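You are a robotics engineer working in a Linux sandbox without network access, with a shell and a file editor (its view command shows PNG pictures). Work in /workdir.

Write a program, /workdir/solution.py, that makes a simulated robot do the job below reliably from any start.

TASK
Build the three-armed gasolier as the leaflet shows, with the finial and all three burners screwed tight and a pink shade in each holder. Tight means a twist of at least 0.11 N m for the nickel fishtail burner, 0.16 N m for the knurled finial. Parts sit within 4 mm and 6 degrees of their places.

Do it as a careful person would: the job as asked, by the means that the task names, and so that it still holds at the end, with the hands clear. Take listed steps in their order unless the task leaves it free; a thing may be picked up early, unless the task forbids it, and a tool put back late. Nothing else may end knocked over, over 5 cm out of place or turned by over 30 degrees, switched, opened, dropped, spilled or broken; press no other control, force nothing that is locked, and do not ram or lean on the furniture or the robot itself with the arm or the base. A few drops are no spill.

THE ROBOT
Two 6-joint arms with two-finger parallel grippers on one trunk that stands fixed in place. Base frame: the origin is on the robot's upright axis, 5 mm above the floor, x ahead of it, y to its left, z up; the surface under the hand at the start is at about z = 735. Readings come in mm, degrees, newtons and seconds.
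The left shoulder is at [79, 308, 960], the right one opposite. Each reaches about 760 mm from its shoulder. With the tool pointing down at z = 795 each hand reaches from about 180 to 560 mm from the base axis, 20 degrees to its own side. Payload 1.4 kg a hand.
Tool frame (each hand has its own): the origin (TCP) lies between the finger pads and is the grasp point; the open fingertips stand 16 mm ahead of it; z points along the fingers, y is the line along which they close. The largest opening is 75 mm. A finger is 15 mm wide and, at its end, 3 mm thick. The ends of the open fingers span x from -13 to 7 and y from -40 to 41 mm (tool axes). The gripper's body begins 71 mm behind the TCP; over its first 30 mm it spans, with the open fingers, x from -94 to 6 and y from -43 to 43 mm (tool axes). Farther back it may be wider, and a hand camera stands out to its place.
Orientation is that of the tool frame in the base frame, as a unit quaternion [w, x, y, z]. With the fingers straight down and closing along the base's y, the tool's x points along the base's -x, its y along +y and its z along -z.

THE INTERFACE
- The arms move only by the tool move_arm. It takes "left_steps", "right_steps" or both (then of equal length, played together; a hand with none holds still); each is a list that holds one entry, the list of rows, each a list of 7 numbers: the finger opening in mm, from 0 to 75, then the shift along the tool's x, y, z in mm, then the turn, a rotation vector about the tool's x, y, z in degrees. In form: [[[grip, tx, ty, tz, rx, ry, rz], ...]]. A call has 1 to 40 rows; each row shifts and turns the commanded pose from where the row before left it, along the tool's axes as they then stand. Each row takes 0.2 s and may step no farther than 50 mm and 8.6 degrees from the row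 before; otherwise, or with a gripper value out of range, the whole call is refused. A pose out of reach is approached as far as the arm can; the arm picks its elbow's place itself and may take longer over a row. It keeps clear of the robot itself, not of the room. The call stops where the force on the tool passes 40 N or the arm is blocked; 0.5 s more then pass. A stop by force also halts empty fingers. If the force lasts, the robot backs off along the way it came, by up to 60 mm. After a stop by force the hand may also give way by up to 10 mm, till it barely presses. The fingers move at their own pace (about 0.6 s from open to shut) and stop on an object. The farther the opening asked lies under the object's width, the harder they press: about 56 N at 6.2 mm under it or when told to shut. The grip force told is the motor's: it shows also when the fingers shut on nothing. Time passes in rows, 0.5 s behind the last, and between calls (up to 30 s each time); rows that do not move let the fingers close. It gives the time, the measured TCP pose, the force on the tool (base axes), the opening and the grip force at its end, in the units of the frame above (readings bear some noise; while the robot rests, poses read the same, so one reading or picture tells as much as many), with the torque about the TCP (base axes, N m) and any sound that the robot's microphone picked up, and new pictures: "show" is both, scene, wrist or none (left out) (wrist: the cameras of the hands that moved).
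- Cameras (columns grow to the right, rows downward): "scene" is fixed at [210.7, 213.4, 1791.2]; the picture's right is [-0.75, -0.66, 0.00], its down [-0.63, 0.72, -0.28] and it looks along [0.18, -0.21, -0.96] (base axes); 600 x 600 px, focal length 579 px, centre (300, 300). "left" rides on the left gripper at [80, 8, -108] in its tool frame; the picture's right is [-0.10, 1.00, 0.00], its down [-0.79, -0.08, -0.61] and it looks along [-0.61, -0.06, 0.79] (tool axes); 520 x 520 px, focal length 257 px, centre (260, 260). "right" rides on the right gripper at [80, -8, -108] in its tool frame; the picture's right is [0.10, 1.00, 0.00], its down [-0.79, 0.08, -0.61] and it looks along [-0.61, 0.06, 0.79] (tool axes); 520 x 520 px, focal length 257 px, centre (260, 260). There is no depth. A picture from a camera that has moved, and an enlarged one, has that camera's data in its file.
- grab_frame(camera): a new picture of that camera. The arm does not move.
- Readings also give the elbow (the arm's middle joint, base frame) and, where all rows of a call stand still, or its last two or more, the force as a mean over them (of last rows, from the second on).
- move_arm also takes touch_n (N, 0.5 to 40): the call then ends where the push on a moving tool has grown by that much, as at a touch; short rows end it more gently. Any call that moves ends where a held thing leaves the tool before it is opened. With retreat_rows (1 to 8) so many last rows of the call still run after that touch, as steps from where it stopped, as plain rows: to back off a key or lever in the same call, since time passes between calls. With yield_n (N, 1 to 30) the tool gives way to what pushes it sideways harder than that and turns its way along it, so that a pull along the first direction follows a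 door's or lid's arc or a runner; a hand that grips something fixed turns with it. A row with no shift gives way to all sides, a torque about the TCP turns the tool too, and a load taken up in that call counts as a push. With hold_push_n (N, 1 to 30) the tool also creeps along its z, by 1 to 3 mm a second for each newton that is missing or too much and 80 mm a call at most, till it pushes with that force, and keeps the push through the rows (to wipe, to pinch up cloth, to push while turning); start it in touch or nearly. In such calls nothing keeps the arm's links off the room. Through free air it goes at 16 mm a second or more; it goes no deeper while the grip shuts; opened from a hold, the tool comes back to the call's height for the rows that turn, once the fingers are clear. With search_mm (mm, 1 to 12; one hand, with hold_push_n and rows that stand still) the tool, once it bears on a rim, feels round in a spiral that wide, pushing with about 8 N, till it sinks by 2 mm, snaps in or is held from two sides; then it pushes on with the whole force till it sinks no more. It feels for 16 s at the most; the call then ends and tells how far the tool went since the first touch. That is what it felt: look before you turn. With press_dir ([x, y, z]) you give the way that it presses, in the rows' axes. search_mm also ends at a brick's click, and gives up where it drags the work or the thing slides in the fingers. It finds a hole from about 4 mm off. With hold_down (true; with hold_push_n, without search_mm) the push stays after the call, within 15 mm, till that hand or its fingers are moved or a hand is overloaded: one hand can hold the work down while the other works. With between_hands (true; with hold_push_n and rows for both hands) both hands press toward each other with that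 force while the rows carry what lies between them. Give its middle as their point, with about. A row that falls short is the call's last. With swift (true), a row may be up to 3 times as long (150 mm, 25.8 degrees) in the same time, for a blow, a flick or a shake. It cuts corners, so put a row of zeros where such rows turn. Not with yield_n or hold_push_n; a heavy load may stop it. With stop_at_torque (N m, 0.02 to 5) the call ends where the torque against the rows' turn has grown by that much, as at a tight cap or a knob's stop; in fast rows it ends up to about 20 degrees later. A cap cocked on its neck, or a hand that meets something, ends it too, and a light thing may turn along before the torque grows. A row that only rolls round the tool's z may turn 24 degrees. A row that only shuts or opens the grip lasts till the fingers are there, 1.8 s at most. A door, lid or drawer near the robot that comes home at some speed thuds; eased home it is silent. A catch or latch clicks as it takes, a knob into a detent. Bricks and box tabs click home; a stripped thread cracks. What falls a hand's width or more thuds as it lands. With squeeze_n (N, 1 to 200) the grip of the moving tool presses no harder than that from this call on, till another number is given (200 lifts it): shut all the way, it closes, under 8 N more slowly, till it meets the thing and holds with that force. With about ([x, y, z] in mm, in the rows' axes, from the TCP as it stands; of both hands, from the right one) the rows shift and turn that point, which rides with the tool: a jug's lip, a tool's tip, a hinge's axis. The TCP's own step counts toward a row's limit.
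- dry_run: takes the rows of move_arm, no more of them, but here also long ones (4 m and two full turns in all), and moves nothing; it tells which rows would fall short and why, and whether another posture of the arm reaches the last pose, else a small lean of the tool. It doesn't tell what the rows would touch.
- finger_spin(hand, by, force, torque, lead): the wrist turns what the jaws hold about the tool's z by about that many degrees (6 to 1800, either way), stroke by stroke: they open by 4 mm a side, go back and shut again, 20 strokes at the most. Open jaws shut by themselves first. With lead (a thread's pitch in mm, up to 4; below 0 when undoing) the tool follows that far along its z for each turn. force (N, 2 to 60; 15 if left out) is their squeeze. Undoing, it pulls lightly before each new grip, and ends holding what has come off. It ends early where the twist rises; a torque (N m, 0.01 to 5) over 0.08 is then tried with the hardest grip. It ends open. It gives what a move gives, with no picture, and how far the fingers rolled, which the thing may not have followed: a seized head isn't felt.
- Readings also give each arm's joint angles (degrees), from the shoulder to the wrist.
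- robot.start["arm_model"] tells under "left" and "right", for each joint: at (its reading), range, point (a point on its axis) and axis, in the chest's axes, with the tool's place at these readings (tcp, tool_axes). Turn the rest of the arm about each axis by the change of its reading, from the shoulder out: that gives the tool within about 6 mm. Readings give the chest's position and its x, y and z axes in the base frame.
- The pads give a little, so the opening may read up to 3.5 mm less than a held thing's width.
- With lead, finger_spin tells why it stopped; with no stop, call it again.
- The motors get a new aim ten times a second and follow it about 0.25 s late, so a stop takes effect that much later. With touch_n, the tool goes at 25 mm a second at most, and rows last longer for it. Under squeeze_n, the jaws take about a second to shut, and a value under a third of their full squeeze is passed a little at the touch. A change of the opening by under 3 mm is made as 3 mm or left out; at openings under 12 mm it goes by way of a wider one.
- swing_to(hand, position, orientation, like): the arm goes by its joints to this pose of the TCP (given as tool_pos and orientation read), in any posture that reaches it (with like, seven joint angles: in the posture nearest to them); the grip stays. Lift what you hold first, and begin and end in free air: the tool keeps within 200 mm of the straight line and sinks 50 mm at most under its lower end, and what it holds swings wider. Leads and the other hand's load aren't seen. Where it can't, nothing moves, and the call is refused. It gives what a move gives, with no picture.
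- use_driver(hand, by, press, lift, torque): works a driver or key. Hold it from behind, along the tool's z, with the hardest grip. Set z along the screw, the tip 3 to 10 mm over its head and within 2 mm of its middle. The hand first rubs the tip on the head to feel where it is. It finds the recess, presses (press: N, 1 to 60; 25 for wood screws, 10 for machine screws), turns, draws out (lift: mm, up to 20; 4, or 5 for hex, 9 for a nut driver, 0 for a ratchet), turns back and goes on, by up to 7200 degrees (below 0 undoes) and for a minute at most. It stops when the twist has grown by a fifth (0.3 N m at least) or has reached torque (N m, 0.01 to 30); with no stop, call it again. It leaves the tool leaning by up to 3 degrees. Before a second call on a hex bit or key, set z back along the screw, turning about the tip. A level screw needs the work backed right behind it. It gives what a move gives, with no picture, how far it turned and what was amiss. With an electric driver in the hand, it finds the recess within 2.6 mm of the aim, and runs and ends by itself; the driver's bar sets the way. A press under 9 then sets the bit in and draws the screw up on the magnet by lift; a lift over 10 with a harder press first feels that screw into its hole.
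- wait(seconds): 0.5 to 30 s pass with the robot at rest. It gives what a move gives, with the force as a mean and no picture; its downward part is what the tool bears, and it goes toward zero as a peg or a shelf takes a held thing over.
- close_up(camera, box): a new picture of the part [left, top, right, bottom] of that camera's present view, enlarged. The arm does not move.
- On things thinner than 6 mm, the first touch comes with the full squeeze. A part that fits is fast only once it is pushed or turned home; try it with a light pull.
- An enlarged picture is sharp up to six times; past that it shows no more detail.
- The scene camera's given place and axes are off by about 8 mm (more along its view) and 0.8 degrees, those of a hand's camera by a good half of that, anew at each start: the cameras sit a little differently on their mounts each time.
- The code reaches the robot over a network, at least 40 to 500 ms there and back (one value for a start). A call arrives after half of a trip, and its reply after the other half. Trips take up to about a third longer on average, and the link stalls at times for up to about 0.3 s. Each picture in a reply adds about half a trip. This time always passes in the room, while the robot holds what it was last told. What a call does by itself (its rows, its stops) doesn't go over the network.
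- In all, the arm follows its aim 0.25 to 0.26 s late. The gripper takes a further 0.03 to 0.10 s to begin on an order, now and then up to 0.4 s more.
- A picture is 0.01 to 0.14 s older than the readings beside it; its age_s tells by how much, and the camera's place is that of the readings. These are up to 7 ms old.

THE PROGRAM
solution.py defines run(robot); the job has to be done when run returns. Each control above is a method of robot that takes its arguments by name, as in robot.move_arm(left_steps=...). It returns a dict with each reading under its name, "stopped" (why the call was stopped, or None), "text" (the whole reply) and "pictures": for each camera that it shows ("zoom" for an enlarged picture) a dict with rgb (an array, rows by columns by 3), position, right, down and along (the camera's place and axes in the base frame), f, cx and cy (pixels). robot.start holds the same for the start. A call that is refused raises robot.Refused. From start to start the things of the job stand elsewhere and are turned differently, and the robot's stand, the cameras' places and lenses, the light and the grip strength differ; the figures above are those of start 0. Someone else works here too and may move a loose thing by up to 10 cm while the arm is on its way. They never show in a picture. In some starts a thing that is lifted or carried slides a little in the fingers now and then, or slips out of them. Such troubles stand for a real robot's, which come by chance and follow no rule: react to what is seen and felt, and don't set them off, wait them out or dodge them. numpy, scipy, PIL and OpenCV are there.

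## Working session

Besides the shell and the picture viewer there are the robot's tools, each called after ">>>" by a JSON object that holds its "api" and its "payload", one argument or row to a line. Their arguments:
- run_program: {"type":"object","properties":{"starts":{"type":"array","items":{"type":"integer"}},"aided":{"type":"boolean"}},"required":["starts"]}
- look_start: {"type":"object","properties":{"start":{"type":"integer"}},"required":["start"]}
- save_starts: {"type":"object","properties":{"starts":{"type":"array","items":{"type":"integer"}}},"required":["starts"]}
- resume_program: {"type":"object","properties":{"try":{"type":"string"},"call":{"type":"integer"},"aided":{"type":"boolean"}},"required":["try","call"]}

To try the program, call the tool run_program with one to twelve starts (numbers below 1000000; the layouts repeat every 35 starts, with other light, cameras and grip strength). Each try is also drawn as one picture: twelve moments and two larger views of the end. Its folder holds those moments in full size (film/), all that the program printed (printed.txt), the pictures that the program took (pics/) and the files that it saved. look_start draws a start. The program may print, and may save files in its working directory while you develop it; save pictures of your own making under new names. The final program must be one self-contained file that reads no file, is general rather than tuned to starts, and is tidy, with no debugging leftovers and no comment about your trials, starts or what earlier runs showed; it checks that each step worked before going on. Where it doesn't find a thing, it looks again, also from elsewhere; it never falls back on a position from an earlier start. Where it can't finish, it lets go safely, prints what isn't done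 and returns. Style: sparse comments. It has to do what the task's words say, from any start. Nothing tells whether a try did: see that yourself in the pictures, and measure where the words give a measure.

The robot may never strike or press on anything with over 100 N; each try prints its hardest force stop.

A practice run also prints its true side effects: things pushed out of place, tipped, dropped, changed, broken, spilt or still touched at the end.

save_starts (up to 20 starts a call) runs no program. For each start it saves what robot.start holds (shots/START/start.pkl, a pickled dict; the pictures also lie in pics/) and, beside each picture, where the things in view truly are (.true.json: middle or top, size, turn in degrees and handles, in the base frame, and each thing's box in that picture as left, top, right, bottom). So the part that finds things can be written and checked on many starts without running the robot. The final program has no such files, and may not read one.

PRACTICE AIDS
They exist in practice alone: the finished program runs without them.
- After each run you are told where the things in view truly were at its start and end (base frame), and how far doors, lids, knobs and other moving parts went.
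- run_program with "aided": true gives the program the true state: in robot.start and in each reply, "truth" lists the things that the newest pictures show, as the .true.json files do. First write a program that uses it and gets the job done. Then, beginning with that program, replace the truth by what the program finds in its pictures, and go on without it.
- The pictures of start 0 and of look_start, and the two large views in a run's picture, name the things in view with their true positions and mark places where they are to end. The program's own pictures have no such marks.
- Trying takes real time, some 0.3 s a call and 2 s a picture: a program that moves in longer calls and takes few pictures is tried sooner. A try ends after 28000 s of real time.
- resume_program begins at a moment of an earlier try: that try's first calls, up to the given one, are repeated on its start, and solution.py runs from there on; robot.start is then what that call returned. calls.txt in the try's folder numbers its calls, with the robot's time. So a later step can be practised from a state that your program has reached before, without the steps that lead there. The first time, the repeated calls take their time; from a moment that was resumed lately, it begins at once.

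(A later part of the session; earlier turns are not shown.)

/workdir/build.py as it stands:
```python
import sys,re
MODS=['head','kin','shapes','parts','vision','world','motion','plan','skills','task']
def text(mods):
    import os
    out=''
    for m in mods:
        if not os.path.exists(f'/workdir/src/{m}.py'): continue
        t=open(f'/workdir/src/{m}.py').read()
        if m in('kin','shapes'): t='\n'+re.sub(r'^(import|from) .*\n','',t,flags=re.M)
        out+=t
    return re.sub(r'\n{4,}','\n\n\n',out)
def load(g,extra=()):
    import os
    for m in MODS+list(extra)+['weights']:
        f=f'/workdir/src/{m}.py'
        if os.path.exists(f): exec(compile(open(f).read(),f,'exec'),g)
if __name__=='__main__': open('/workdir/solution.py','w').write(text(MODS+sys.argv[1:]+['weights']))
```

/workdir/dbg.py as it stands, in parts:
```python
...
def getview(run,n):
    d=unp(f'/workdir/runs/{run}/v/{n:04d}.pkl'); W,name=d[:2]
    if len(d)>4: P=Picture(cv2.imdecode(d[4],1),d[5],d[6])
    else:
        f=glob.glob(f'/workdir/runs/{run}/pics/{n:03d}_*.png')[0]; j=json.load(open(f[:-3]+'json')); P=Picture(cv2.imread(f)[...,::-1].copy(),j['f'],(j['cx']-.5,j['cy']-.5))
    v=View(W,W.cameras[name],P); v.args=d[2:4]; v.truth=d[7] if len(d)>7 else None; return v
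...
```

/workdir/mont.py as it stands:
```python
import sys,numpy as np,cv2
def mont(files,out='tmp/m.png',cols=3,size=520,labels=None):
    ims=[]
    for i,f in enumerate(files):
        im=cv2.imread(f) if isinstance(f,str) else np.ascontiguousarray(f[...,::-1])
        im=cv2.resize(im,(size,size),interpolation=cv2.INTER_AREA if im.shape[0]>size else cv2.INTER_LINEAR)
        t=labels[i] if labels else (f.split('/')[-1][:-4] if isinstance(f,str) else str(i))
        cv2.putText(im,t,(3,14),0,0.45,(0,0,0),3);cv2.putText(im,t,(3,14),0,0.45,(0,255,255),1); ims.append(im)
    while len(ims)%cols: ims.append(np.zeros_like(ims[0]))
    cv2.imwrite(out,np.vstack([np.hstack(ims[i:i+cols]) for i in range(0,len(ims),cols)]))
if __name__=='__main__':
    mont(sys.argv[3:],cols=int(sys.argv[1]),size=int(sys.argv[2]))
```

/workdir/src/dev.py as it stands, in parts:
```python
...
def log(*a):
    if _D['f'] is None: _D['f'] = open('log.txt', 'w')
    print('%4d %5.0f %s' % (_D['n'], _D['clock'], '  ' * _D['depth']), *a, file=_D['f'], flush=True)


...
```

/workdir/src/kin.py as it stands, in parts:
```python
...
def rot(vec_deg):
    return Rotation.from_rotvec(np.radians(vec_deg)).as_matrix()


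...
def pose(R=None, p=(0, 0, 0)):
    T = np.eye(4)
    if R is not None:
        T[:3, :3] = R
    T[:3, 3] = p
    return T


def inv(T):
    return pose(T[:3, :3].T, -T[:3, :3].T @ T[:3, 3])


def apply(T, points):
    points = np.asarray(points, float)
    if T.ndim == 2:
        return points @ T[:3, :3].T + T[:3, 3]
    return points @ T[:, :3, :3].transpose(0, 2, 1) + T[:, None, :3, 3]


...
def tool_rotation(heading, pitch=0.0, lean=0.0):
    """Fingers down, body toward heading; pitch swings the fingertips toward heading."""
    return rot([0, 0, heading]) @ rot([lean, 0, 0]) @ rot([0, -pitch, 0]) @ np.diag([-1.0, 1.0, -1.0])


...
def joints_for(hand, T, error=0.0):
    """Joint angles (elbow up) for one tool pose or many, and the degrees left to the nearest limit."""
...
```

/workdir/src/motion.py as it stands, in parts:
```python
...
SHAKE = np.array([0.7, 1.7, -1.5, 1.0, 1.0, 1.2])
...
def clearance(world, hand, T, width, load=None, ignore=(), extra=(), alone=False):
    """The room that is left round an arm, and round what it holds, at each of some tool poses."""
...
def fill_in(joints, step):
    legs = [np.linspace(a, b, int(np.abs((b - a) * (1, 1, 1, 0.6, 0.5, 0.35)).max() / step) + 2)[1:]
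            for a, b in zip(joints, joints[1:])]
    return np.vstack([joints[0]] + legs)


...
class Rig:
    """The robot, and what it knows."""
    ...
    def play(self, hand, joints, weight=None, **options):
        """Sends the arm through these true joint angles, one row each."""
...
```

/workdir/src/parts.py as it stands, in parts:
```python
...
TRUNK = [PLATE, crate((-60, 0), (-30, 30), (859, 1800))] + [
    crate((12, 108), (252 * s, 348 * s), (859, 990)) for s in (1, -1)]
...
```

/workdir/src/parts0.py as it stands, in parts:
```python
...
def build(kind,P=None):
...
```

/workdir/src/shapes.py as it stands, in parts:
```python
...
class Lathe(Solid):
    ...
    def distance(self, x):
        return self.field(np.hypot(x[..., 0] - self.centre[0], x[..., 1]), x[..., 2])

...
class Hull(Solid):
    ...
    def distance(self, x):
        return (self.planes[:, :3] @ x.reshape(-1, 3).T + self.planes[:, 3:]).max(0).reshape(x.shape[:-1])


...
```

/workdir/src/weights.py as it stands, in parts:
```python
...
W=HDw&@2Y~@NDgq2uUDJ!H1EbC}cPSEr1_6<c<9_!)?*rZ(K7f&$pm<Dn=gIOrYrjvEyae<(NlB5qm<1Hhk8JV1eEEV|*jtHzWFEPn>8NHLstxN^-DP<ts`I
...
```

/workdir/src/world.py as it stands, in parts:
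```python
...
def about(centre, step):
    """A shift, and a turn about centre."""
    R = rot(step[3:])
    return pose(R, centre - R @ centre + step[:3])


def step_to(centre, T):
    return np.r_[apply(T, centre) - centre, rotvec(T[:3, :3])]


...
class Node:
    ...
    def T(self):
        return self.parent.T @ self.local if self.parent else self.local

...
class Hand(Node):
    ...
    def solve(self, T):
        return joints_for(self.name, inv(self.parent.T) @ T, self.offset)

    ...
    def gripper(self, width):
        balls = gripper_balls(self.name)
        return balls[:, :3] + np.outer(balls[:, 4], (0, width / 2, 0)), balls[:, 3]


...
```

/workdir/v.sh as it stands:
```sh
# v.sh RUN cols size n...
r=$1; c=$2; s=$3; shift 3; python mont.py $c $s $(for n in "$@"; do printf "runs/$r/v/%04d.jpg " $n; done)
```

>>> {"api": "run_program", "payload": {
  "starts": [3,4],
  "aided": true
}}

```text
start 3: the program ran to its end; ended at 775 s after 363 calls; force stops 0; side effects: ga cup0 is still touched; picture: runs/015_start3/film.png
truly, at the start (base frame, mm): gasolier stand middle [387.0, 227.0, 815.0], turned -93.0 degrees; scroll arm middle [509.0, 568.0, 773.0], turned 100.0 degrees; pierced glass holder middle [203.0, 265.0, 756.0], turned 92.0 degrees; pink tulip shade middle [384.0, 98.0, 782.0], turned 170.0 degrees; scroll arm middle [277.0, 343.0, 773.0], turned -175.0 degrees; pierced glass holder middle [253.0, 62.0, 763.0], turned -29.0 degrees; pink tulip shade middle [492.0, 23.0, 792.0], turned 39.0 degrees; scroll arm middle [354.0, 497.0, 783.0], turned -85.0 degrees; pierced glass holder middle [296.0, -228.0, 761.0], turned 92.0 degrees; pink tulip shade middle [247.0, -96.0, 792.0], turned 42.0 degrees; bronze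 hub cover middle [318.0, 615.0, 765.0], turned 6.0 degrees; nickel fishtail burner middle [288.0, -23.0, 767.0], turned 142.0 degrees; nickel fishtail burner middle [360.0, -69.0, 776.0], turned -84.0 degrees; nickel fishtail burner middle [358.0, -245.0, 758.0], turned -157.0 degrees; knurled finial middle [145.0, 451.0, 758.0], turned 48.0 degrees; gasolier glass parts board middle [375.0, -68.0, 753.0], turned -84.0 degrees
truly, at the end (base frame, mm): gasolier stand middle [387.0, 227.0, 815.0], turned -93.0 degrees; scroll arm middle [342.0, 173.0, 842.0], turned -123.0 degrees; pierced glass holder middle [205.0, 268.0, 756.0], turned 92.0 degrees; pink tulip shade middle [281.0, 448.0, 792.0], turned -90.0 degrees; scroll arm middle [442.0, 224.0, 842.0], turned -3.0 degrees; pierced glass holder middle [253.0, 62.0, 763.0], turned -29.0 degrees; pink tulip shade middle [492.0, 23.0, 792.0], turned 39.0 degrees; scroll arm middle [348.0, 286.0, 842.0], turned 117.0 degrees; pink tulip shade middle [247.0, -96.0, 792.0], turned 42.0 degrees; bronze hub cover middle [377.0, 228.0, 863.0], turned 135.0 degrees; nickel fishtail burner middle [288.0, -23.0, 767.0], turned 142.0 degrees; nickel fishtail burner middle [360.0, -69.0, 776.0], turned -84.0 degrees; nickel fishtail burner middle [358.0, -245.0, 758.0], turned -157.0 degrees; knurled finial middle [145.0, 451.0, 758.0], turned 48.0 degrees; gasolier glass parts board middle [375.0, -68.0, 753.0], turned -84.0 degrees; gasolier arm parts board middle [310.0, 489.0, 762.0], turned -85.0 degrees
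EXC

start 4: the program ran to its end; ended at 452 s after 297 calls; force stops 0; side effects: none; picture: runs/015_start4/film.png
truly, at the start (base frame, mm): gasolier stand middle [439.0, 176.0, 799.0], turned -89.0 degrees; scroll arm middle [231.0, 556.0, 764.0], turned -98.0 degrees; pierced glass holder middle [233.0, -39.0, 749.0], turned 33.0 degrees; pink tulip shade middle [308.0, 167.0, 767.0], turned 23.0 degrees; scroll arm middle [217.0, 200.0, 758.0], turned -91.0 degrees; pierced glass holder middle [511.0, -316.0, 740.0], turned 29.0 degrees; pink tulip shade middle [463.0, 23.0, 776.0], turned 71.0 degrees; scroll arm middle [409.0, 282.0, 758.0], turned 168.0 degrees; pierced glass holder middle [319.0, 41.0, 745.0], turned -144.0 degrees; pink tulip shade middle [479.0, -95.0, 776.0], turned -118.0 degrees; bronze hub cover middle [433.0, 380.0, 749.0], turned -70.0 degrees; nickel fishtail burner middle [556.0, -202.0, 742.0], turned -144.0 degrees; nickel fishtail burner middle [369.0, -111.0, 760.0], turned -88.0 degrees; nickel fishtail burner middle [506.0, -243.0, 751.0], turned 175.0 degrees; knurled finial middle [372.0, 567.0, 754.0], turned -160.0 degrees; gasolier glass parts board middle [384.0, -111.0, 737.0], turned -88.0 degrees
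truly, at the end (base frame, mm): gasolier stand middle [370.0, 142.0, 799.0], turned -92.0 degrees; scroll arm middle [425.0, 140.0, 827.0], turned -2.0 degrees; pink tulip shade middle [344.0, 414.0, 776.0], turned 65.0 degrees; scroll arm middle [326.0, 87.0, 827.0], turned -122.0 degrees; pierced glass holder middle [511.0, -316.0, 740.0], turned 29.0 degrees; pink tulip shade middle [463.0, 23.0, 776.0], turned 71.0 degrees; scroll arm middle [330.0, 199.0, 827.0], turned 118.0 degrees; pierced glass holder middle [244.0, 103.0, 740.0], turned -132.0 degrees; pink tulip shade middle [479.0, -95.0, 776.0], turned -118.0 degrees; bronze hub cover middle [361.0, 142.0, 848.0], turned -145.0 degrees; nickel fishtail burner middle [369.0, -111.0, 760.0], turned -88.0 degrees; nickel fishtail burner middle [506.0, -243.0, 751.0], turned 175.0 degrees; knurled finial middle [242.0, 191.0, 750.0], turned 98.0 degrees; gasolier arm parts board middle [368.0, 459.0, 746.0], turned -88.0 degrees; gasolier glass parts board middle [384.0, -111.0, 737.0], turned -88.0 degrees; gasolier leaflet middle [657.0, 163.0, 865.0], turned -88.0 degrees
```

```bash
cd /workdir && cat > l.sh <<'EOF'
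# l.sh RUN : condensed log
grep -vE "^ *[0-9]+ +[0-9]+ +(\. |glide|set_grip|feel|travel|park|check_on|-> True|reach_for|take |carry|-> \([0-9])" runs/$1/log.txt | sed -E 's/np.float64\(([-0-9]*\.[0-9]?[0-9]?)[0-9e-]*\)/\1/g' | cut -c1-${2:-170}
EOF
sh l.sh 015_start3 | tail -50; sh l.sh 015_start4 | tail -50
```

```text
 306   657  move_part holder[263.  60. 762.] holder[494. 221. 854.]
 306   657    next_step holder[263.  60. 762.] holder[494. 221. 854.]
 306   657      -> (left g(-20,51,0.0) [494.1 220.8 854.3]/2 True 4.39)
 306   657    pick left holder[263.  60. 762.] g(-20,51,0.0)
 320   689        TROUBLE the holder was not gripped
 320   689      TROUBLE the holder was not gripped
 320   689    TROUBLE the holder was not gripped
 320   689  move_part holder[213. 263. 755.] holder[340. 321. 855.]
 320   689    next_step holder[213. 263. 755.] holder[340. 321. 855.]
 320   689      -> (left g(-10,51,0.0) [340.2 321.2 854.7]/2 True 4.24)
 320   689    pick left holder[213. 263. 755.] g(-10,51,0.0)
 334   722        TROUBLE the holder was not gripped
 334   722      TROUBLE the holder was not gripped
 334   722    TROUBLE the holder was not gripped
 334   722  move_part holder[213. 263. 755.] holder[340. 321. 855.]
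 334   722    next_step holder[213. 263. 755.] holder[340. 321. 855.]
 334   722      -> (left g(-10,51,0.0) [340.2 321.2 854.7]/2 True 4.24)
 334   722    pick left holder[213. 263. 755.] g(-10,51,0.0)
 351   751        TROUBLE the holder was not gripped
 351   751      TROUBLE the holder was not gripped
 351   751    TROUBLE the holder was not gripped
 351   751  move_part holder[213. 263. 755.] holder[340. 321. 855.]
 351   751    next_step holder[213. 263. 755.] holder[340. 321. 855.]
 351   751      -> (left g(-10,51,0.0) [340.1 321.2 854.7]/2 True 4.24)
 351   751    pick left holder[213. 263. 755.] g(-10,51,0.0)
 363   775  Traceback (most recent call last):
  File "solution.py", line 1978, in run
    try: g.move_part(min(W.loose(s.kind),key=lambda p:np.linalg.norm(p.place-s.place)),s)
         ~~~~~~~~~~~^^^^^^^^^^^^^^^^^^^^^^^^^^^^^^^^^^^^^^^^^^^^^^^^^^^^^^^^^^^^^^^^^^^^^
  File "solution.py", line 1890, in g
    r = f(*a, **k)
  File "solution.py", line 1849, in move_part
    self.pick(step.hand, part, step.grasp)
    ~~~~~~~~~^^^^^^^^^^^^^^^^^^^^^^^^^^^^^
  File "solution.py", line 1890, in g
    r = f(*a, **k)
  File "solution.py", line 1730, in pick
    self.take(hand, part, grasp)
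    ~~~~~~~~~^^^^^^^^^^^^^^^^^^^
  File "solution.py", line 1890, in g
    r = f(*a, **k)
  File "solution.py", line 1723, in take
    world.attach(part, hand)
    ~~~~~~~~~~~~^^^^^^^^^^^^
  File "solution.py", line 787, in attach
    A[self.slots[thing]] = self.jacobian(thing, parent)
      ~~~~~~~~~~^^^^^^^
KeyError: <<run_path>.Thing object at 0x7f7be9c438b0>

 363   775  cpu 97.44978564
 297   451          TROUBLE no clear way for the left hand
 297   451        TROUBLE no clear way for the left hand
 297   451      TROUBLE no clear way for the left hand
 297   451    TROUBLE no clear way for the left hand
 297   451  move_part shade[461.  21. 774.] shade[464. 136. 842.]
 297   451    next_step shade[461.  21. 774.] shade[464. 136. 842.]
 297   451      -> (left g(10,57,0.0) [464.4 136.3 841.5]/2 True 4.61)
 297   451    pick left shade[461.  21. 774.] g(10,57,0.0)
 297   451            TROUBLE no clear way for the left hand
 297   451          TROUBLE no clear way for the left hand
 297   451        TROUBLE no clear way for the left hand
 297   451      TROUBLE no clear way for the left hand
 297   451    TROUBLE no clear way for the left hand
 297   451  move_part shade[461.  21. 774.] shade[464. 136. 842.]
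 297   451    next_step shade[461.  21. 774.] shade[464. 136. 842.]
 297   451      -> (left g(10,57,0.0) [464.4 136.3 841.5]/2 True 4.61)
 297   451    pick left shade[461.  21. 774.] g(10,57,0.0)
 297   451            TROUBLE no clear way for the left hand
 297   451          TROUBLE no clear way for the left hand
 297   451        TROUBLE no clear way for the left hand
 297   451      TROUBLE no clear way for the left hand
 297   451    TROUBLE no clear way for the left hand
 297   451  move_part shade[461.  21. 774.] shade[464. 136. 842.]
 297   451    next_step shade[461.  21. 774.] shade[464. 136. 842.]
 297   451      -> (left g(10,57,0.0) [464.4 136.3 841.5]/2 True 4.61)
 297   451    pick left shade[461.  21. 774.] g(10,57,0.0)
 297   451            TROUBLE no clear way for the left hand
 297   451          TROUBLE no clear way for the left hand
 297   451        TROUBLE no clear way for the left hand
 297   451      TROUBLE no clear way for the left hand
 297   451    TROUBLE no clear way for the left hand
 297   451  move_part shade[461.  21. 774.] shade[464. 136. 842.]
 297   451    next_step shade[461.  21. 774.] shade[464. 136. 842.]
 297   451      -> (left g(10,57,0.0) [464.4 136.3 841.5]/2 True 4.61)
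 297   451    pick left shade[461.  21. 774.] g(10,57,0.0)
 297   451            TROUBLE no clear way for the left hand
 297   451          TROUBLE no clear way for the left hand
 297   451        TROUBLE no clear way for the left hand
 297   451      TROUBLE no clear way for the left hand
 297   451    TROUBLE no clear way for the left hand
 297   451  move_part shade[461.  21. 774.] shade[464. 136. 842.]
 297   451    next_step shade[461.  21. 774.] shade[464. 136. 842.]
 297   451      -> (left g(10,57,0.0) [464.4 136.3 841.5]/2 True 4.61)
 297   451    pick left shade[461.  21. 774.] g(10,57,0.0)
 297   451            TROUBLE no clear way for the left hand
 297   451          TROUBLE no clear way for the left hand
 297   451        TROUBLE no clear way for the left hand
 297   451      TROUBLE no clear way for the left hand
 297   451    TROUBLE no clear way for the left hand
 297   451  cpu 155.211893196
```

```bash
cd /workdir && cat > l.sh <<'EOF'
# l.sh RUN : condensed log
grep -vE "^ *[0-9]+ +[0-9]+ +(\. |glide|set_grip|feel|travel|park|check_on|-> True|reach_for|take |carry|-> \([0-9]|next_step|pick |let_go|set_down|insert |-> [0-9])" runs/$1/log.txt | sed -E 's/np.float64\(([-0-9]*\.[0-9]?)[0-9e-]*\)/\1/g; s/ +/ /g; s/.size.*//' | uniq | cut -c1-${2:-150}
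EOF
sh l.sh 015_start4 | head -75; sh l.sh 015_start3 | grep -E "TROUBLE|SOUND|STOP" | head -20
```

```text
 0 0 wake
 0 0 take_stock
 26 34 prepare
 26 34 stand_site
 26 34 -> ([348.7 141.5 730.4]/0 25.53)
 26 34 move_part holder[315. 38. 742.] holder[372. 264. 840.] aside=True
 26 34 -> (left g(-10,51,0.0) [239.7 100.6 730.4]/0 False 8.32)
 51 75 move_part shade[304. 165. 765.] shade[372. 263. 844.] aside=True
 51 75 -> (left g(0,57,0.0) [339. 414.9 739.7]/0 False 8.62)
 80 115 move_stand [348.7 141.5 730.4]/0
 90 136 stand (1.8, -0.5, 0.4) [-5.3, 2.9, -12.5] {'name': 'gasolier stand', 'centre': [439.0, 176.0, 800.0], 
 93 136 stand (0.4, 0.0, 0.0)
 94 143 stand (7.2, 2.5, 0.8) [3.4, -1.6, -12.4] {'name': 'gasolier stand', 'centre': [370.0, 143.0, 801.0], 
 95 147 stand (8.7, 2.6, 1.3) [0.9, 0.2, -0.3] {'name': 'gasolier stand', 'centre': [370.0, 142.0, 800.0], 
 101 152 move_part arm[405. 281. 756.] arm[347. 158. 799.]
 101 152 -> (left g(0,14,0.0) [346.9 158.3 798.7]/0 True 4.36)
 123 183 miss (0.3, 4.1, 0.1) [0.2 0.1 0.2 0.2 0.2 0.1]
 124 188 miss (0.5, -5.0, 0.1) [0.7, -0.7, -0.6]
 125 192 miss (0.6, 0.6, 0.2) [-0.4, 0.5, 1.6]
 130 196 SEATED (0.2, 0.8, 2.0) {'name': 'scroll arm', 'centre': [330.0, 199.0, 827.0], 
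 130 196 move_part arm[213. 198. 757.] arm[346. 124. 799.]
 130 196 -> (left g(0,22,3.0) [346.1 123.6 799.2]/0 True 7.19)
 149 227 miss (1.4, 5.8, 0.7) [0.1 0.2 0.1 0.2 0.1 0.2]
 153 232 miss (0.5, 5.0, 0.2) [0.1 0.2 0.1 0.2 0.1 0.2]
 154 238 miss (0.7, -3.1, 0.4) [0.7, -1.7, -0.8]
 155 242 miss (0.8, 0.8, 0.6) [3.4, -3.1, -0.1]
 160 246 SEATED (0.3, 0.8, 2.1) {'name': 'scroll arm', 'centre': [326.0, 87.0, 827.0], 
 160 246 move_part arm[228. 556. 762.] arm[377. 140. 799.]
 160 246 -> (left g(0,22,3.0) [377.3 140. 798.8]/0 True 7.29)
 184 281 miss (2.6, 6.7, 0.7) [0.1 0.2 0.1 0.2 0.1 0.2]
 188 286 miss (1.3, 6.5, 0.0) [0.1 0.2 0.1 0.2 0.1 0.2]
 192 291 miss (1.5, 5.9, 0.3) [0.1 0.2 0.1 0.2 0.1 0.2]
 196 296 miss (0.7, 6.6, 0.1) [0.1 0.2 0.1 0.2 0.1 0.2]
 197 302 miss (1.1, -4.0, 0.3) [0.7, -0.3, -1.3]
 198 305 miss (0.9, 0.7, 0.3) [-0.5, 0.3, -0.5]
 203 310 SEATED (0.0, 0.7, 2.2) {'name': 'scroll arm', 'centre': [425.0, 140.0, 827.0], 
 203 310 move_part cover[431. 378. 746.] cover[358. 140. 837.]
 203 310 -> (left g(0,58,0.0) [357.5 140.4 837.4]/0 True 4.79)
 229 345 miss (1.6, 5.5, 0.1) [0.2 0.1 0.1 0.3 0.2 2. ]
 233 350 miss (1.9, 6.1, 0.2) [0.1 0.1 0.1 0.3 0.2 2. ]
 237 355 miss (1.2, 6.3, 0.2) [0.1 0.1 0.1 0.3 0.2 2.1]
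 241 360 miss (0.7, 7.5, 0.0) [0.1 0.1 0.1 0.3 0.2 2.1]
 242 365 miss (3.7, -0.3, 0.9) [5.5, -2.9, 1.7]
 246 368 miss (0.4, 6.8, 0.0) [0.1 0.1 0.1 0.3 0.2 2.1]
 247 374 miss (3.7, -0.4, 0.9) [-1.2, 1.4, 0.6]
 251 377 miss (1.5, 6.6, 0.2) [0.1 0.1 0.1 0.3 0.2 2.1]
 255 382 miss (0.9, 6.4, 0.2) [0.1 0.1 0.1 0.3 0.2 2.1]
 259 387 miss (0.8, 8.4, 0.2) [0.1 0.1 0.1 0.3 0.2 2.1]
 263 392 miss (0.5, 7.0, 0.0) [0.1 0.1 0.1 0.3 0.2 2.1]
 264 397 miss (0.8, -3.6, 0.3) [-1.9, 2.1, -1.3]
 265 401 miss (0.9, 1.0, 0.2) [-2.3, 1.3, 0.3]
 270 405 SEATED (0.4, 1.0, 0.2) {'name': 'bronze hub cover', 'centre': [361.0, 142.0, 848.0], 
 270 405 move_part finial[369. 567. 752.] finial[358. 141. 852.]
 270 405 -> (left g(-40,24,0.0) [238.4 184.8 730.8]/0 False 11.08)
 297 451 move_part finial[240. 189. 748.] finial[358. 140. 852.]
 297 451 -> (left g(0,24,0.0) [358.1 140.3 852.3]/0 True 4.60)
 297 451 TROUBLE no clear way for the left hand
 297 451 move_part finial[240. 189. 748.] finial[358. 140. 852.]
 297 451 -> (left g(0,24,0.0) [358.1 140.3 852.3]/0 True 4.60)
 297 451 TROUBLE no clear way for the left hand
 297 451 move_part finial[240. 189. 748.] finial[358. 140. 852.]
 297 451 -> (left g(0,24,0.0) [358.1 140.3 852.3]/0 True 4.60)
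 297 451 TROUBLE no clear way for the left hand
 297 451 move_part finial[240. 189. 748.] finial[358. 140. 852.]
 297 451 -> (left g(0,24,0.0) [358.1 140.3 852.3]/0 True 4.60)
 297 451 TROUBLE no clear way for the left hand
 297 451 move_part holder[242. 101. 738.] holder[308. 234. 838.]
 297 451 -> (left g(-20,51,0.0) [308.2 233.8 838.5]/2 True 4.93)
 297 451 TROUBLE no clear way for the left hand
 297 451 move_part holder[242. 101. 738.] holder[308. 234. 838.]
 297 451 -> (left g(-20,51,0.0) [308.2 233.8 838.5]/2 True 4.93)
 297 451 TROUBLE no clear way for the left hand
 297 451 move_part holder[242. 101. 738.] holder[308. 234. 838.]
 297 451 -> (left g(-20,51,0.0) [308.2 233.8 838.5]/2 True 4.93)
 297 451 TROUBLE no clear way for the left hand
 245 505 STOPPED stopped in row 38 (left hand): the arm was blocked (arm near the robot's body); the commanded pose is now the measured one
 245 505 TROUBLE stopped in row 38 (left hand): the arm was blocked (arm near the robot's body); the commanded pose is now the measured one
 250 508 TROUBLE the finial has moved
 250 508 TROUBLE no way found to bring the finial to its place
 250 508 TROUBLE no way found to bring the finial to its place
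 250 508 TROUBLE no way found to bring the finial to its place
 264 558 TROUBLE the holder was not gripped
 278 591 TROUBLE the holder was not gripped
 292 624 TROUBLE the holder was not gripped
 306 657 TROUBLE the holder was not gripped
 320 689 TROUBLE the holder was not gripped
 334 722 TROUBLE the holder was not gripped
 351 751 TROUBLE the holder was not gripped
```

```bash
cd /workdir && sed -n '/^ 306 /,/^ 321 /p' runs/015_start3/log.txt | cut -c1-120 | tail -32 | head -24
```

```text
 306   657      take left holder[263.  60. 762.] g(-20,51,0.0)
 306   657        reach_for left holder[263.  60. 762.] g(-20,51,0.0)
 306   657          park right
 306   657          travel left [263.2  62.1 814.6]/2 71.00
 307   659          check_on left holder[263.  60. 762.]
 308   659            . left x1.3 0.2s arm hol bur sha
 309   659            . left x3.2 0.1s hol bur
 310   659            . scene x5.9 0.2s hol bur bur sha bur
 310   659            -> True
 310   659          glide left [263.2  62.1 802.6]/2 rows=6
 311   666          glide left [263.2  62.1 774.6]/2 0.60 speed=4 rows=6
 313   671          . left x2.7 0.1s hol bur
 313   671          glide left [263.1  62.1 774.6]/2 0.55 speed=4 rows=6
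 315   676          . left x2.7 0.1s hol bur
 315   676          glide left [263.1  62.1 774.6]/2 0.55 speed=4 rows=6
 317   680          . left x2.7 0.1s hol bur
 317   680          -> (0.57 [263.2  62.1 774.6]/2 71.00)
 317   680        set_grip left 0 squeeze_n=30
 318   685        set_grip left 71.00
 319   687        glide left [252.8  76.2 840.2]/1 0.50 rows=1
 320   689        TROUBLE the holder was not gripped
 320   689      TROUBLE the holder was not gripped
 320   689    TROUBLE the holder was not gripped
 320   689  move_part holder[213. 263. 755.] holder[340. 321. 855.]
```

```bash
cd /workdir && sed -n '/^ 244 /,/^ 250 /p' runs/015_start3/log.txt | cut -c1-120 | head -22; ls runs/015_start3/film | head -20; python - <<'EOF'
from dbg import *
for r,n in (('015_start4',296),):
    v=getview(r,n); W=v.world; h=W.hands['left']; print(h.T[:3,3],h.q,h.T[:3,2],clearance(W,h,h.T[None],h.width), h.solve(h.T))
EOF
sh v.sh 015_start4 4 340 261 262 263 284 285 294 295 297
```

```text
 244   492    . scene x5.9 0.4s sta arm arm cov sha arm-
 244   492    SEATED (np.float64(0.29384445161432066), np.float64(0.9331437435786256), np.float64(0.5371505241097623)) {
 244   492  move_part finial[155. 449. 757.] finial[388. 226. 869.]
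 244   492    next_step finial[155. 449. 757.] finial[388. 226. 869.]
 244   492      -> (left g(-120,24,0.0) [354.1 404.5 768.3]/90 False 24.66)
 244   492    pick left finial[155. 449. 757.] g(-120,24,0.0)
 244   492      take left finial[155. 449. 757.] g(-120,24,0.0)
 244   492        reach_for left finial[155. 449. 757.] g(-120,24,0.0)
 244   492          park right
 244   492          travel left [153.1 458.3 809.7]/15 32.10
 245   505            STOPPED stopped in row 38 (left hand): the arm was blocked (arm near the robot's body); the comman
 245   505            TROUBLE stopped in row 38 (left hand): the arm was blocked (arm near the robot's body); the comman
 245   505          TROUBLE stopped in row 38 (left hand): the arm was blocked (arm near the robot's body); the commande
 245   505        TROUBLE stopped in row 38 (left hand): the arm was blocked (arm near the robot's body); the commanded 
 245   505      TROUBLE stopped in row 38 (left hand): the arm was blocked (arm near the robot's body); the commanded po
 245   505    TROUBLE stopped in row 38 (left hand): the arm was blocked (arm near the robot's body); the commanded pose
 245   505  move_part finial[155. 449. 757.] finial[388. 226. 869.]
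 245   505    next_step finial[155. 449. 757.] finial[388. 226. 869.]
 245   505      -> (left g(-120,24,0.0) [354.1 404.5 768.3]/90 False 24.66)
 245   505    pick left finial[155. 449. 757.] g(-120,24,0.0)
 245   505      take left finial[155. 449. 757.] g(-120,24,0.0)
 245   505        reach_for left finial[155. 449. 757.] g(-120,24,0.0)
00_0s.png
01_26s.png
02_68s.png
03_95s.png
04_121s.png
05_184s.png
06_232s.png
07_337s.png
08_418s.png
09_525s.png
10_727s.png
11_775s.png
[241.43 191.88 790.54] [ -3.07  13.49 154.8   14.9   62.27  86.  ] [-0.   -0.49 -0.87] [9.57] (array([ -3.38,  13.94, 154.68,  14.3 ,  60.94,  86.07]), np.float64(20.196752111465134))[ WARN:0@0.016] global loadsave.cpp:275 findDecoder imread_('runs/015_start4/v/0284.jpg'): can't open/read file: check file path/integrity
Traceback (most recent call last):
  File "/workdir/mont.py", line 12, in <module>
    mont(sys.argv[3:],cols=int(sys.argv[1]),size=int(sys.argv[2]))
    ~~~~^^^^^^^^^^^^^^^^^^^^^^^^^^^^^^^^^^^^^^^^^^^^^^^^^^^^^^^^^^
  File "/workdir/mont.py", line 6, in mont
    im=cv2.resize(im,(size,size),interpolation=cv2.INTER_AREA if im.shape[0]>size else cv2.INTER_LINEAR)
                                                                 ^^^^^^^^
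AttributeError: 'NoneType' object has no attribute 'shape'
```

View /workdir/tmp/m.png

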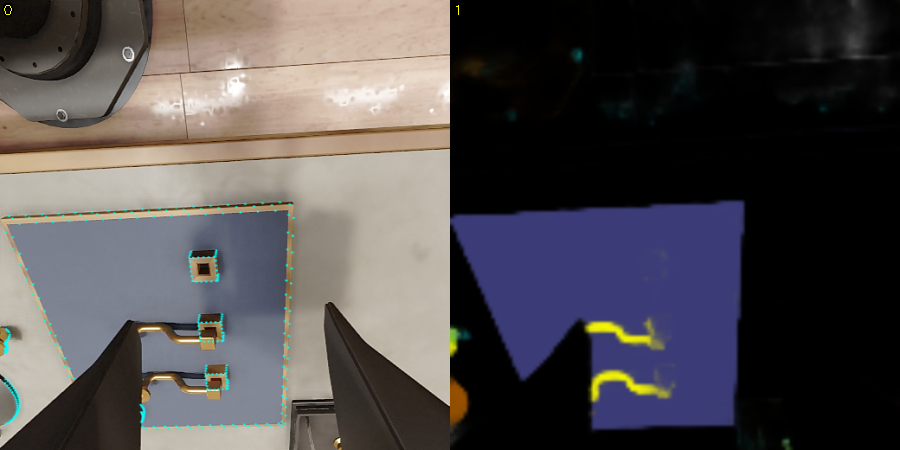

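View /workdir/runs/015_start3/film.png

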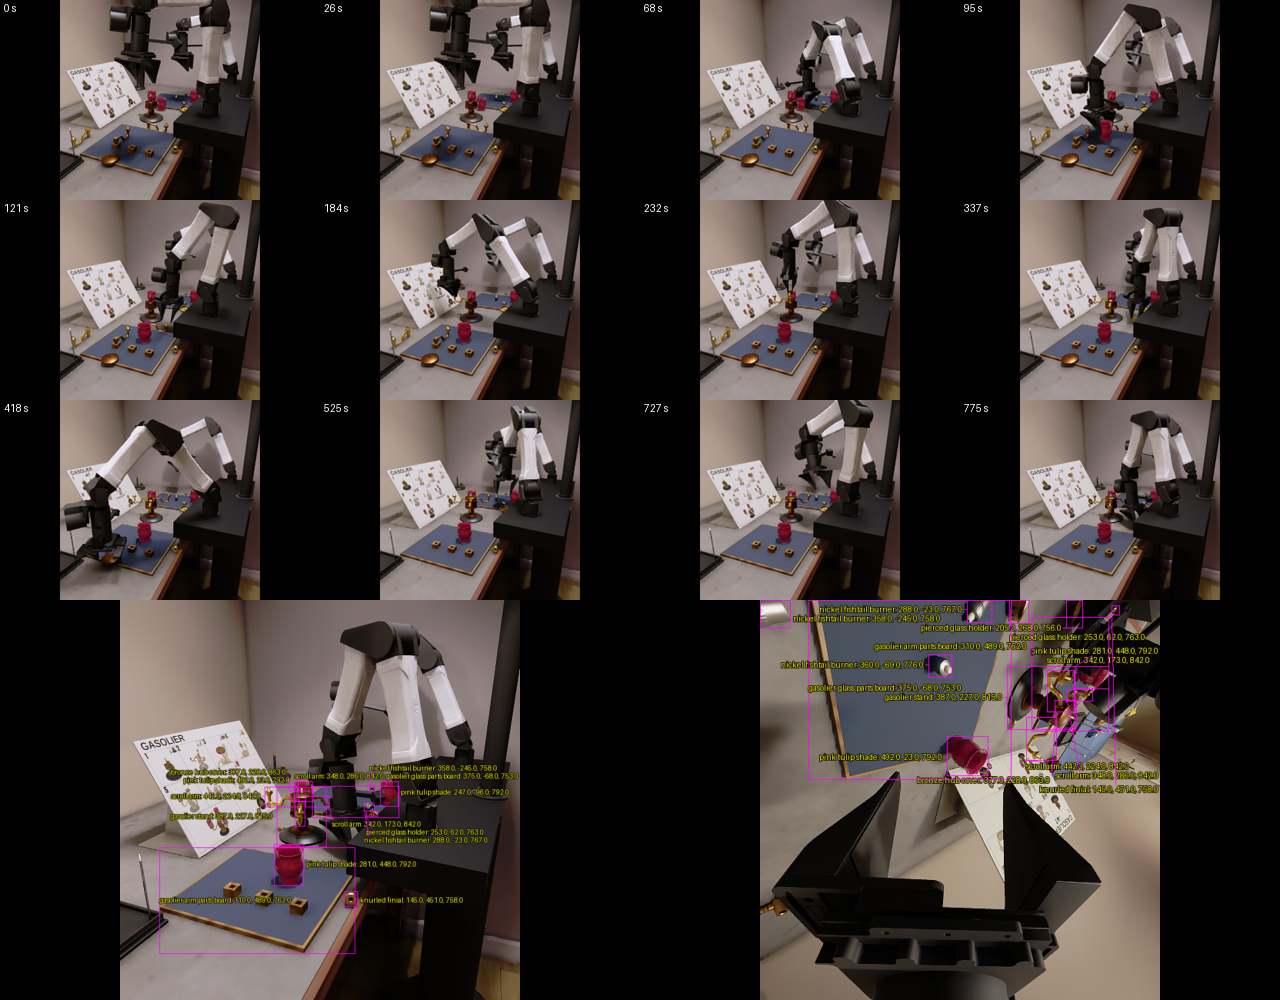

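```bash
cd /workdir
sed -i 's/    mont(sys.argv\[3:\]/    import os; mont([f for f in sys.argv[3:] if os.path.exists(f)]/' mont.py
cat > src/e9.py <<'EOF'
def run(robot):
    g=Rig(robot); h=g.hands[0]; rng=np.random.default_rng(int(robot.start['pictures']['scene']['position'][0]*10)%1000); out=[]
    # dither profiles
    res=[]
    for k in range(7):
        while True:
            hd=rng.uniform(-50,10); r=rng.uniform(250,470); T=pose(tool_rotation(hd+rng.uniform(-100,100),rng.uniform(-20,30)),(60+r*np.cos(np.radians(hd)),300+r*np.sin(np.radians(hd)),950))
            if h.solve(T)[1]>8 and T[0,3]<430 and T[1,3]>60: break
        g.play(h,fill_in([h.joints,h.solve(T)[0]],4))
        for rep in range(4):
            for name,size in PROF.items():
                q=h.solve(T@about(np.zeros(3),rng.normal(size=6)*[2,2,2,.3,.3,.3]))[0]; sg=(-1)**rep
                size=np.r_[size,0]; s=g.play(h,q+np.outer(sg*size*(-1.)**np.arange(len(size))[::-1],SHAKE))
                res.append((name,k,sg,s,np.radians(np.cross(h.axes,h.local[:3,3]-h.points))))
    g.play(h,fill_in([h.joints,h.solve(pose(tool_rotation(0),(300,300,950)))[0]],4))
    for k in range(120):
        while True:
            p=np.array([rng.uniform(120,290),rng.uniform(50,520),rng.uniform(750,900)]); hd=np.degrees(np.arctan2(p[1]-300,p[0]-60))
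            T=pose(rot([0,0,hd])@rot([0,rng.uniform(-5,45),0])@tool_rotation(rng.uniform(-110,110),rng.uniform(-20,20)),p); q,m=joints_for('left',T)
            c,r=h.gripper(40); d=min((s.distance(apply(T,c))-r).min() for s in TRUNK)
            if m>3 and -12<d<45: break
        s=step_to(np.zeros(3),inv(h.aim)@T); out.append((T,robot.dry_run(left_steps=[[[40,*map(float,s)]]])['text']))
    pickle.dump((res,out),open('e9.pkl','wb')); print(*[o[1][:200] for o in out[:5]],sep='\n')
PROF={'a':np.linspace(.8,.4,11),'b':np.linspace(.8,.2,14),'c':np.linspace(.9,.2,24),'d':np.linspace(.6,.25,14),'e':np.linspace(1,.2,39),'f':np.linspace(.7,.3,24)}
EOF
python build.py dev e9
```

```text
(no output)
```

>>> {"api": "run_program", "payload": {
  "starts": [3,4,5],
  "aided": true
}}

```text
start 3: the program ran to its end; ended at 964 s after 297 calls; force stops 0; side effects: none; picture: runs/016_start3/film.png
truly, at the start (base frame, mm): gasolier stand middle [387.0, 227.0, 815.0], turned -93.0 degrees; scroll arm middle [509.0, 568.0, 773.0], turned 100.0 degrees; pierced glass holder middle [203.0, 265.0, 756.0], turned 92.0 degrees; pink tulip shade middle [384.0, 98.0, 782.0], turned 170.0 degrees; scroll arm middle [277.0, 343.0, 773.0], turned -175.0 degrees; pierced glass holder middle [253.0, 62.0, 763.0], turned -29.0 degrees; pink tulip shade middle [492.0, 23.0, 792.0], turned 39.0 degrees; scroll arm middle [354.0, 497.0, 783.0], turned -85.0 degrees; pierced glass holder middle [296.0, -228.0, 761.0], turned 92.0 degrees; pink tulip shade middle [247.0, -96.0, 792.0], turned 42.0 degrees; bronze hub cover middle [318.0, 615.0, 765.0], turned 6.0 degrees; nickel fishtail burner middle [288.0, -23.0, 767.0], turned 142.0 degrees; nickel fishtail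 burner middle [360.0, -69.0, 776.0], turned -84.0 degrees; nickel fishtail burner middle [358.0, -245.0, 758.0], turned -157.0 degrees; knurled finial middle [145.0, 451.0, 758.0], turned 48.0 degrees; gasolier glass parts board middle [375.0, -68.0, 753.0], turned -84.0 degrees
truly, at the end (base frame, mm): gasolier stand middle [387.0, 227.0, 815.0], turned -93.0 degrees; scroll arm middle [509.0, 568.0, 773.0], turned 100.0 degrees; pierced glass holder middle [203.0, 265.0, 756.0], turned 92.0 degrees; pink tulip shade middle [384.0, 98.0, 782.0], turned 170.0 degrees; scroll arm middle [277.0, 343.0, 773.0], turned -175.0 degrees; pierced glass holder middle [253.0, 62.0, 763.0], turned -29.0 degrees; pink tulip shade middle [492.0, 23.0, 792.0], turned 39.0 degrees; scroll arm middle [354.0, 497.0, 783.0], turned -85.0 degrees; pierced glass holder middle [296.0, -228.0, 761.0], turned 92.0 degrees; pink tulip shade middle [247.0, -96.0, 792.0], turned 42.0 degrees; bronze hub cover middle [318.0, 615.0, 765.0], turned 6.0 degrees; nickel fishtail burner middle [288.0, -23.0, 767.0], turned 142.0 degrees; nickel fishtail burner middle [360.0, -69.0, 776.0], turned -84.0 degrees; nickel fishtail burner middle [358.0, -245.0, 758.0], turned -157.0 degrees; knurled finial middle [145.0, 451.0, 758.0], turned 48.0 degrees; gasolier glass parts board middle [375.0, -68.0, 753.0], turned -84.0 degrees
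left hand would fall short: row 1 (row 1: joint 4 at its end (1 is at the shoulder); short by 8.0 mm and 3.0 degrees; no clear posture reaches the last pose from here; it does with the tool turned by 
left hand would fall short: row 1 (row 1: joint 6 at its end (1 is at the shoulder); short by 158.0 mm and 31.0 degrees; no clear posture reaches the last pose from here)
left hand would fall short: row 1 (row 1: the arm would meet the robot's body; short by 165.0 mm and 67.0 degrees; no clear posture reaches the last pose from here; it does with the tool turned by [-1
left hand would fall short: row 1 (row 1: the arm would meet the robot's body; short by 148.0 mm and 92.0 degrees; another posture of the arm reaches the last pose)
left hand would fall short: row 1 (row 1: the arm would meet the robot's body; short by 333.0 mm and 41.0 degrees; no clear posture reaches the last pose from here; it does with the tool turned by [-8

start 4: the program ran to its end; ended at 899 s after 296 calls; force stops 0; side effects: none; picture: runs/016_start4/film.png
truly, at the start (base frame, mm): gasolier stand middle [439.0, 176.0, 799.0], turned -89.0 degrees; scroll arm middle [231.0, 556.0, 764.0], turned -98.0 degrees; pierced glass holder middle [233.0, -39.0, 749.0], turned 33.0 degrees; pink tulip shade middle [308.0, 167.0, 767.0], turned 23.0 degrees; scroll arm middle [217.0, 200.0, 758.0], turned -91.0 degrees; pierced glass holder middle [511.0, -316.0, 740.0], turned 29.0 degrees; pink tulip shade middle [463.0, 23.0, 776.0], turned 71.0 degrees; scroll arm middle [409.0, 282.0, 758.0], turned 168.0 degrees; pierced glass holder middle [319.0, 41.0, 745.0], turned -144.0 degrees; pink tulip shade middle [479.0, -95.0, 776.0], turned -118.0 degrees; bronze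 hub cover middle [433.0, 380.0, 749.0], turned -70.0 degrees; nickel fishtail burner middle [556.0, -202.0, 742.0], turned -144.0 degrees; nickel fishtail burner middle [369.0, -111.0, 760.0], turned -88.0 degrees; nickel fishtail burner middle [506.0, -243.0, 751.0], turned 175.0 degrees; knurled finial middle [372.0, 567.0, 754.0], turned -160.0 degrees; gasolier glass parts board middle [384.0, -111.0, 737.0], turned -88.0 degrees
truly, at the end (base frame, mm): gasolier stand middle [439.0, 176.0, 799.0], turned -89.0 degrees; scroll arm middle [231.0, 556.0, 764.0], turned -98.0 degrees; pierced glass holder middle [233.0, -39.0, 749.0], turned 33.0 degrees; pink tulip shade middle [308.0, 167.0, 767.0], turned 23.0 degrees; scroll arm middle [217.0, 200.0, 758.0], turned -91.0 degrees; pierced glass holder middle [511.0, -316.0, 740.0], turned 29.0 degrees; pink tulip shade middle [463.0, 23.0, 776.0], turned 71.0 degrees; scroll arm middle [409.0, 282.0, 758.0], turned 168.0 degrees; pierced glass holder middle [319.0, 41.0, 745.0], turned -144.0 degrees; pink tulip shade middle [479.0, -95.0, 776.0], turned -118.0 degrees; bronze hub cover middle [433.0, 380.0, 749.0], turned -70.0 degrees; nickel fishtail burner middle [556.0, -202.0, 742.0], turned -144.0 degrees; nickel fishtail burner middle [369.0, -111.0, 760.0], turned -88.0 degrees; nickel fishtail burner middle [506.0, -243.0, 751.0], turned 175.0 degrees; knurled finial middle [372.0, 567.0, 754.0], turned -160.0 degrees; gasolier glass parts board middle [384.0, -111.0, 737.0], turned -88.0 degrees
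every row is in reach
every row is in reach
every row is in reach
every row is in reach
every row is in reach

start 5: the program ran to its end; ended at 907 s after 296 calls; force stops 0; side effects: none; picture: runs/016_start5/film.png
truly, at the start (base frame, mm): gasolier stand middle [535.0, 193.0, 805.0], turned -84.0 degrees; scroll arm middle [439.0, 580.0, 769.0], turned -80.0 degrees; pierced glass holder middle [369.0, -8.0, 755.0], turned 97.0 degrees; pink tulip shade middle [665.0, 129.0, 767.0], turned 4.0 degrees; scroll arm middle [357.0, 205.0, 763.0], turned -65.0 degrees; pierced glass holder middle [387.0, -74.0, 755.0], turned -85.0 degrees; pink tulip shade middle [389.0, -168.0, 781.0], turned -84.0 degrees; scroll arm middle [522.0, 355.0, 769.0], turned 31.0 degrees; pierced glass holder middle [454.0, 62.0, 746.0], turned -61.0 degrees; pink tulip shade middle [493.0, -217.0, 781.0], turned -45.0 degrees; bronze hub cover middle [410.0, 394.0, 754.0], turned 171.0 degrees; nickel fishtail burner middle [329.0, -241.0, 748.0], turned 14.0 degrees; nickel fishtail burner middle [490.0, -101.0, 766.0], turned -82.0 degrees; nickel fishtail burner middle [375.0, 95.0, 747.0], turned -95.0 degrees; knurled finial middle [269.0, 399.0, 748.0], turned -55.0 degrees; gasolier arm parts board middle [458.0, 473.0, 752.0], turned -83.0 degrees
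truly, at the end (base frame, mm): gasolier stand middle [535.0, 193.0, 805.0], turned -84.0 degrees; scroll arm middle [439.0, 580.0, 769.0], turned -80.0 degrees; pierced glass holder middle [369.0, -8.0, 755.0], turned 97.0 degrees; pink tulip shade middle [665.0, 129.0, 767.0], turned 4.0 degrees; scroll arm middle [357.0, 205.0, 763.0], turned -65.0 degrees; pierced glass holder middle [387.0, -74.0, 755.0], turned -85.0 degrees; pink tulip shade middle [389.0, -168.0, 781.0], turned -84.0 degrees; scroll arm middle [522.0, 355.0, 769.0], turned 31.0 degrees; pierced glass holder middle [454.0, 62.0, 746.0], turned -61.0 degrees; pink tulip shade middle [493.0, -217.0, 781.0], turned -45.0 degrees; bronze hub cover middle [410.0, 394.0, 754.0], turned 171.0 degrees; nickel fishtail burner middle [329.0, -241.0, 748.0], turned 14.0 degrees; nickel fishtail burner middle [490.0, -101.0, 766.0], turned -82.0 degrees; nickel fishtail burner middle [375.0, 95.0, 747.0], turned -95.0 degrees; knurled finial middle [269.0, 399.0, 748.0], turned -55.0 degrees; gasolier arm parts board middle [458.0, 473.0, 752.0], turned -83.0 degrees
every row is in reach
every row is in reach
every row is in reach
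every row is in reach
every row is in reach
```

```bash
cd /workdir && python - <<'EOF'
from dbg import *
import collections,re
O=[]
for s in (3,4,5):
    res,out=pickle.load(open(f'runs/016_start{s}/e9.pkl','rb')); O+=out
    for n in 'abcdef':
        R=[r for r in res if r[0]==n]; S=np.array([r[3] for r in R]); E=np.array([r[3]@r[4] for r in R]); sg=np.array([r[2] for r in R])
        Ek=E.reshape(7,4,3)
        print(s,n,'mean',S.mean(0),'sign',(S*sg[:,None]).mean(0),'sd',S.std(0),'xyz rms',np.sqrt((E**2).mean(0)),'within',np.sqrt(Ek.var(1,ddof=1).mean(0)))
print(collections.Counter(re.sub(r'[\d.]+','#',t)[:90] for T,t in O))
EOF
```

```text
3 a mean [ 17.19  29.31 -27.58   6.12   0.41 -41.26] sign [-0.2   0.05  0.02  0.03 -0.05 -0.12] sd [17.28 27.92 26.41 10.3   5.63 33.34] xyz rms [ 55.49  49.05 104.52] within [2.83 3.01 2.47]
3 b mean [ 17.36  29.3  -27.84   6.3    0.49 -41.09] sign [-0.58  0.04  0.32 -0.22 -0.18 -0.51] sd [17.2  27.8  26.48 10.17  5.43 33.09] xyz rms [ 56.94  48.42 105.7 ] within [3.83 3.15 2.05]
3 c mean [ 17.31  29.08 -27.64   6.29   0.42 -41.17] sign [-0.06  0.15 -0.03 -0.13  0.04 -0.07] sd [17.27 27.57 26.33 10.13  5.48 33.09] xyz rms [ 56.24  49.32 104.51] within [2.07 2.11 1.5 ]
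3 d mean [ 17.42  29.18 -27.91   6.36   0.51 -41.13] sign [-0.15  0.13  0.   -0.05 -0.09 -0.13] sd [17.29 27.71 26.56 10.07  5.5  33.04] xyz rms [ 58.13  47.78 105.45] within [3.69 3.52 1.72]
3 e mean [ 17.42  29.18 -27.8    6.39   0.58 -41.12] sign [-0.12 -0.17  0.09  0.01 -0.09 -0.13] sd [17.25 27.65 26.46  9.95  5.25 33.  ] xyz rms [ 56.6   48.34 105.36] within [2.1  2.4  2.34]
3 f mean [ 17.53  29.18 -27.87   6.53   0.58 -41.  ] sign [-0.3  -0.01  0.15 -0.06 -0.19 -0.25] sd [17.19 27.64 26.54 10.    5.34 33.02] xyz rms [ 57.26  48.19 105.18] within [2.27 2.59 2.01]
4 a mean [ 0.08  0.01 -0.23  0.09  0.1   0.07] sign [ 0.01  0.04 -0.01  0.02  0.03  0.1 ] sd [0.07 0.1  0.11 0.13 0.11 0.17] xyz rms [0.79 0.59 1.14] within [0.49 0.38 0.57]
4 b mean [ 0.08  0.   -0.25  0.1   0.11  0.06] sign [ 0.02 -0.01  0.01 -0.01 -0.   -0.01] sd [0.1  0.09 0.14 0.12 0.07 0.12] xyz rms [0.82 0.63 1.19] within [0.46 0.52 0.41]
4 c mean [ 0.07 -0.   -0.23  0.1   0.09  0.07] sign [ 0.   -0.01  0.    0.03  0.01 -0.  ] sd [0.07 0.08 0.08 0.09 0.09 0.12] xyz rms [0.71 0.55 1.11] within [0.35 0.42 0.42]
4 d mean [ 0.09 -0.   -0.19  0.1   0.09  0.06] sign [-0.03 -0.04  0.02  0.01 -0.01  0.01] sd [0.11 0.16 0.12 0.1  0.11 0.12] xyz rms [0.73 0.67 1.09] within [0.66 0.57 0.73]
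4 e mean [ 0.07 -0.03 -0.23  0.12  0.12  0.09] sign [-0.01 -0.    0.01  0.   -0.01 -0.  ] sd [0.08 0.07 0.12 0.13 0.1  0.09] xyz rms [0.74 0.45 1.16] within [0.51 0.4  0.35]
4 f mean [ 0.1  -0.03 -0.19  0.08  0.11  0.07] sign [-0.   -0.   -0.02  0.01 -0.01 -0.02] sd [0.08 0.1  0.13 0.09 0.1  0.11] xyz rms [0.65 0.64 1.07] within [0.36 0.4  0.45]
5 a mean [-0.07 -0.07 -0.23  0.08 -0.06 -0.02] sign [ 0.02  0.02 -0.01  0.05  0.03  0.06] sd [0.11 0.1  0.12 0.12 0.08 0.11] xyz rms [1.05 0.52 1.3 ] within [0.56 0.52 0.45]
5 b mean [-0.04 -0.1  -0.23  0.07 -0.06 -0.01] sign [-0.02 -0.02 -0.02  0.04 -0.01 -0.02] sd [0.08 0.09 0.09 0.11 0.08 0.07] xyz rms [0.93 0.56 1.54] within [0.59 0.44 0.49]
5 c mean [-0.08 -0.08 -0.23  0.11 -0.07  0.08] sign [ 0.01 -0.   -0.03  0.01  0.02 -0.  ] sd [0.07 0.09 0.12 0.08 0.07 0.11] xyz rms [0.76 0.44 1.4 ] within [0.38 0.4  0.46]
5 d mean [-0.08 -0.07 -0.25  0.1  -0.06 -0.03] sign [ 0.04 -0.03  0.02  0.01  0.02  0.01] sd [0.11 0.14 0.12 0.08 0.08 0.08] xyz rms [0.91 0.55 1.45] within [0.45 0.48 0.56]
5 e mean [-0.07 -0.07 -0.26  0.1  -0.05  0.03] sign [-0.01 -0.   -0.01  0.03  0.01  0.01] sd [0.05 0.09 0.1  0.1  0.08 0.12] xyz rms [0.85 0.46 1.46] within [0.36 0.39 0.32]
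5 f mean [-0.07 -0.1  -0.24  0.08 -0.08 -0.01] sign [ 0.02  0.    0.02 -0.02 -0.   -0.03] sd [0.09 0.13 0.09 0.09 0.06 0.11] xyz rms [0.93 0.44 1.6 ] within [0.37 0.45 0.62]
Counter({'every row is in reach': 199, "left hand would fall short: row # (row #: the arm would meet the robot's body; short by # ": 147, 'left hand would fall short: row # (row #: joint # at its end (# is at the shoulder); short': 11, 'left hand would fall short: row # (row #: the arm would meet the other arm; short by # mm ': 3})
```

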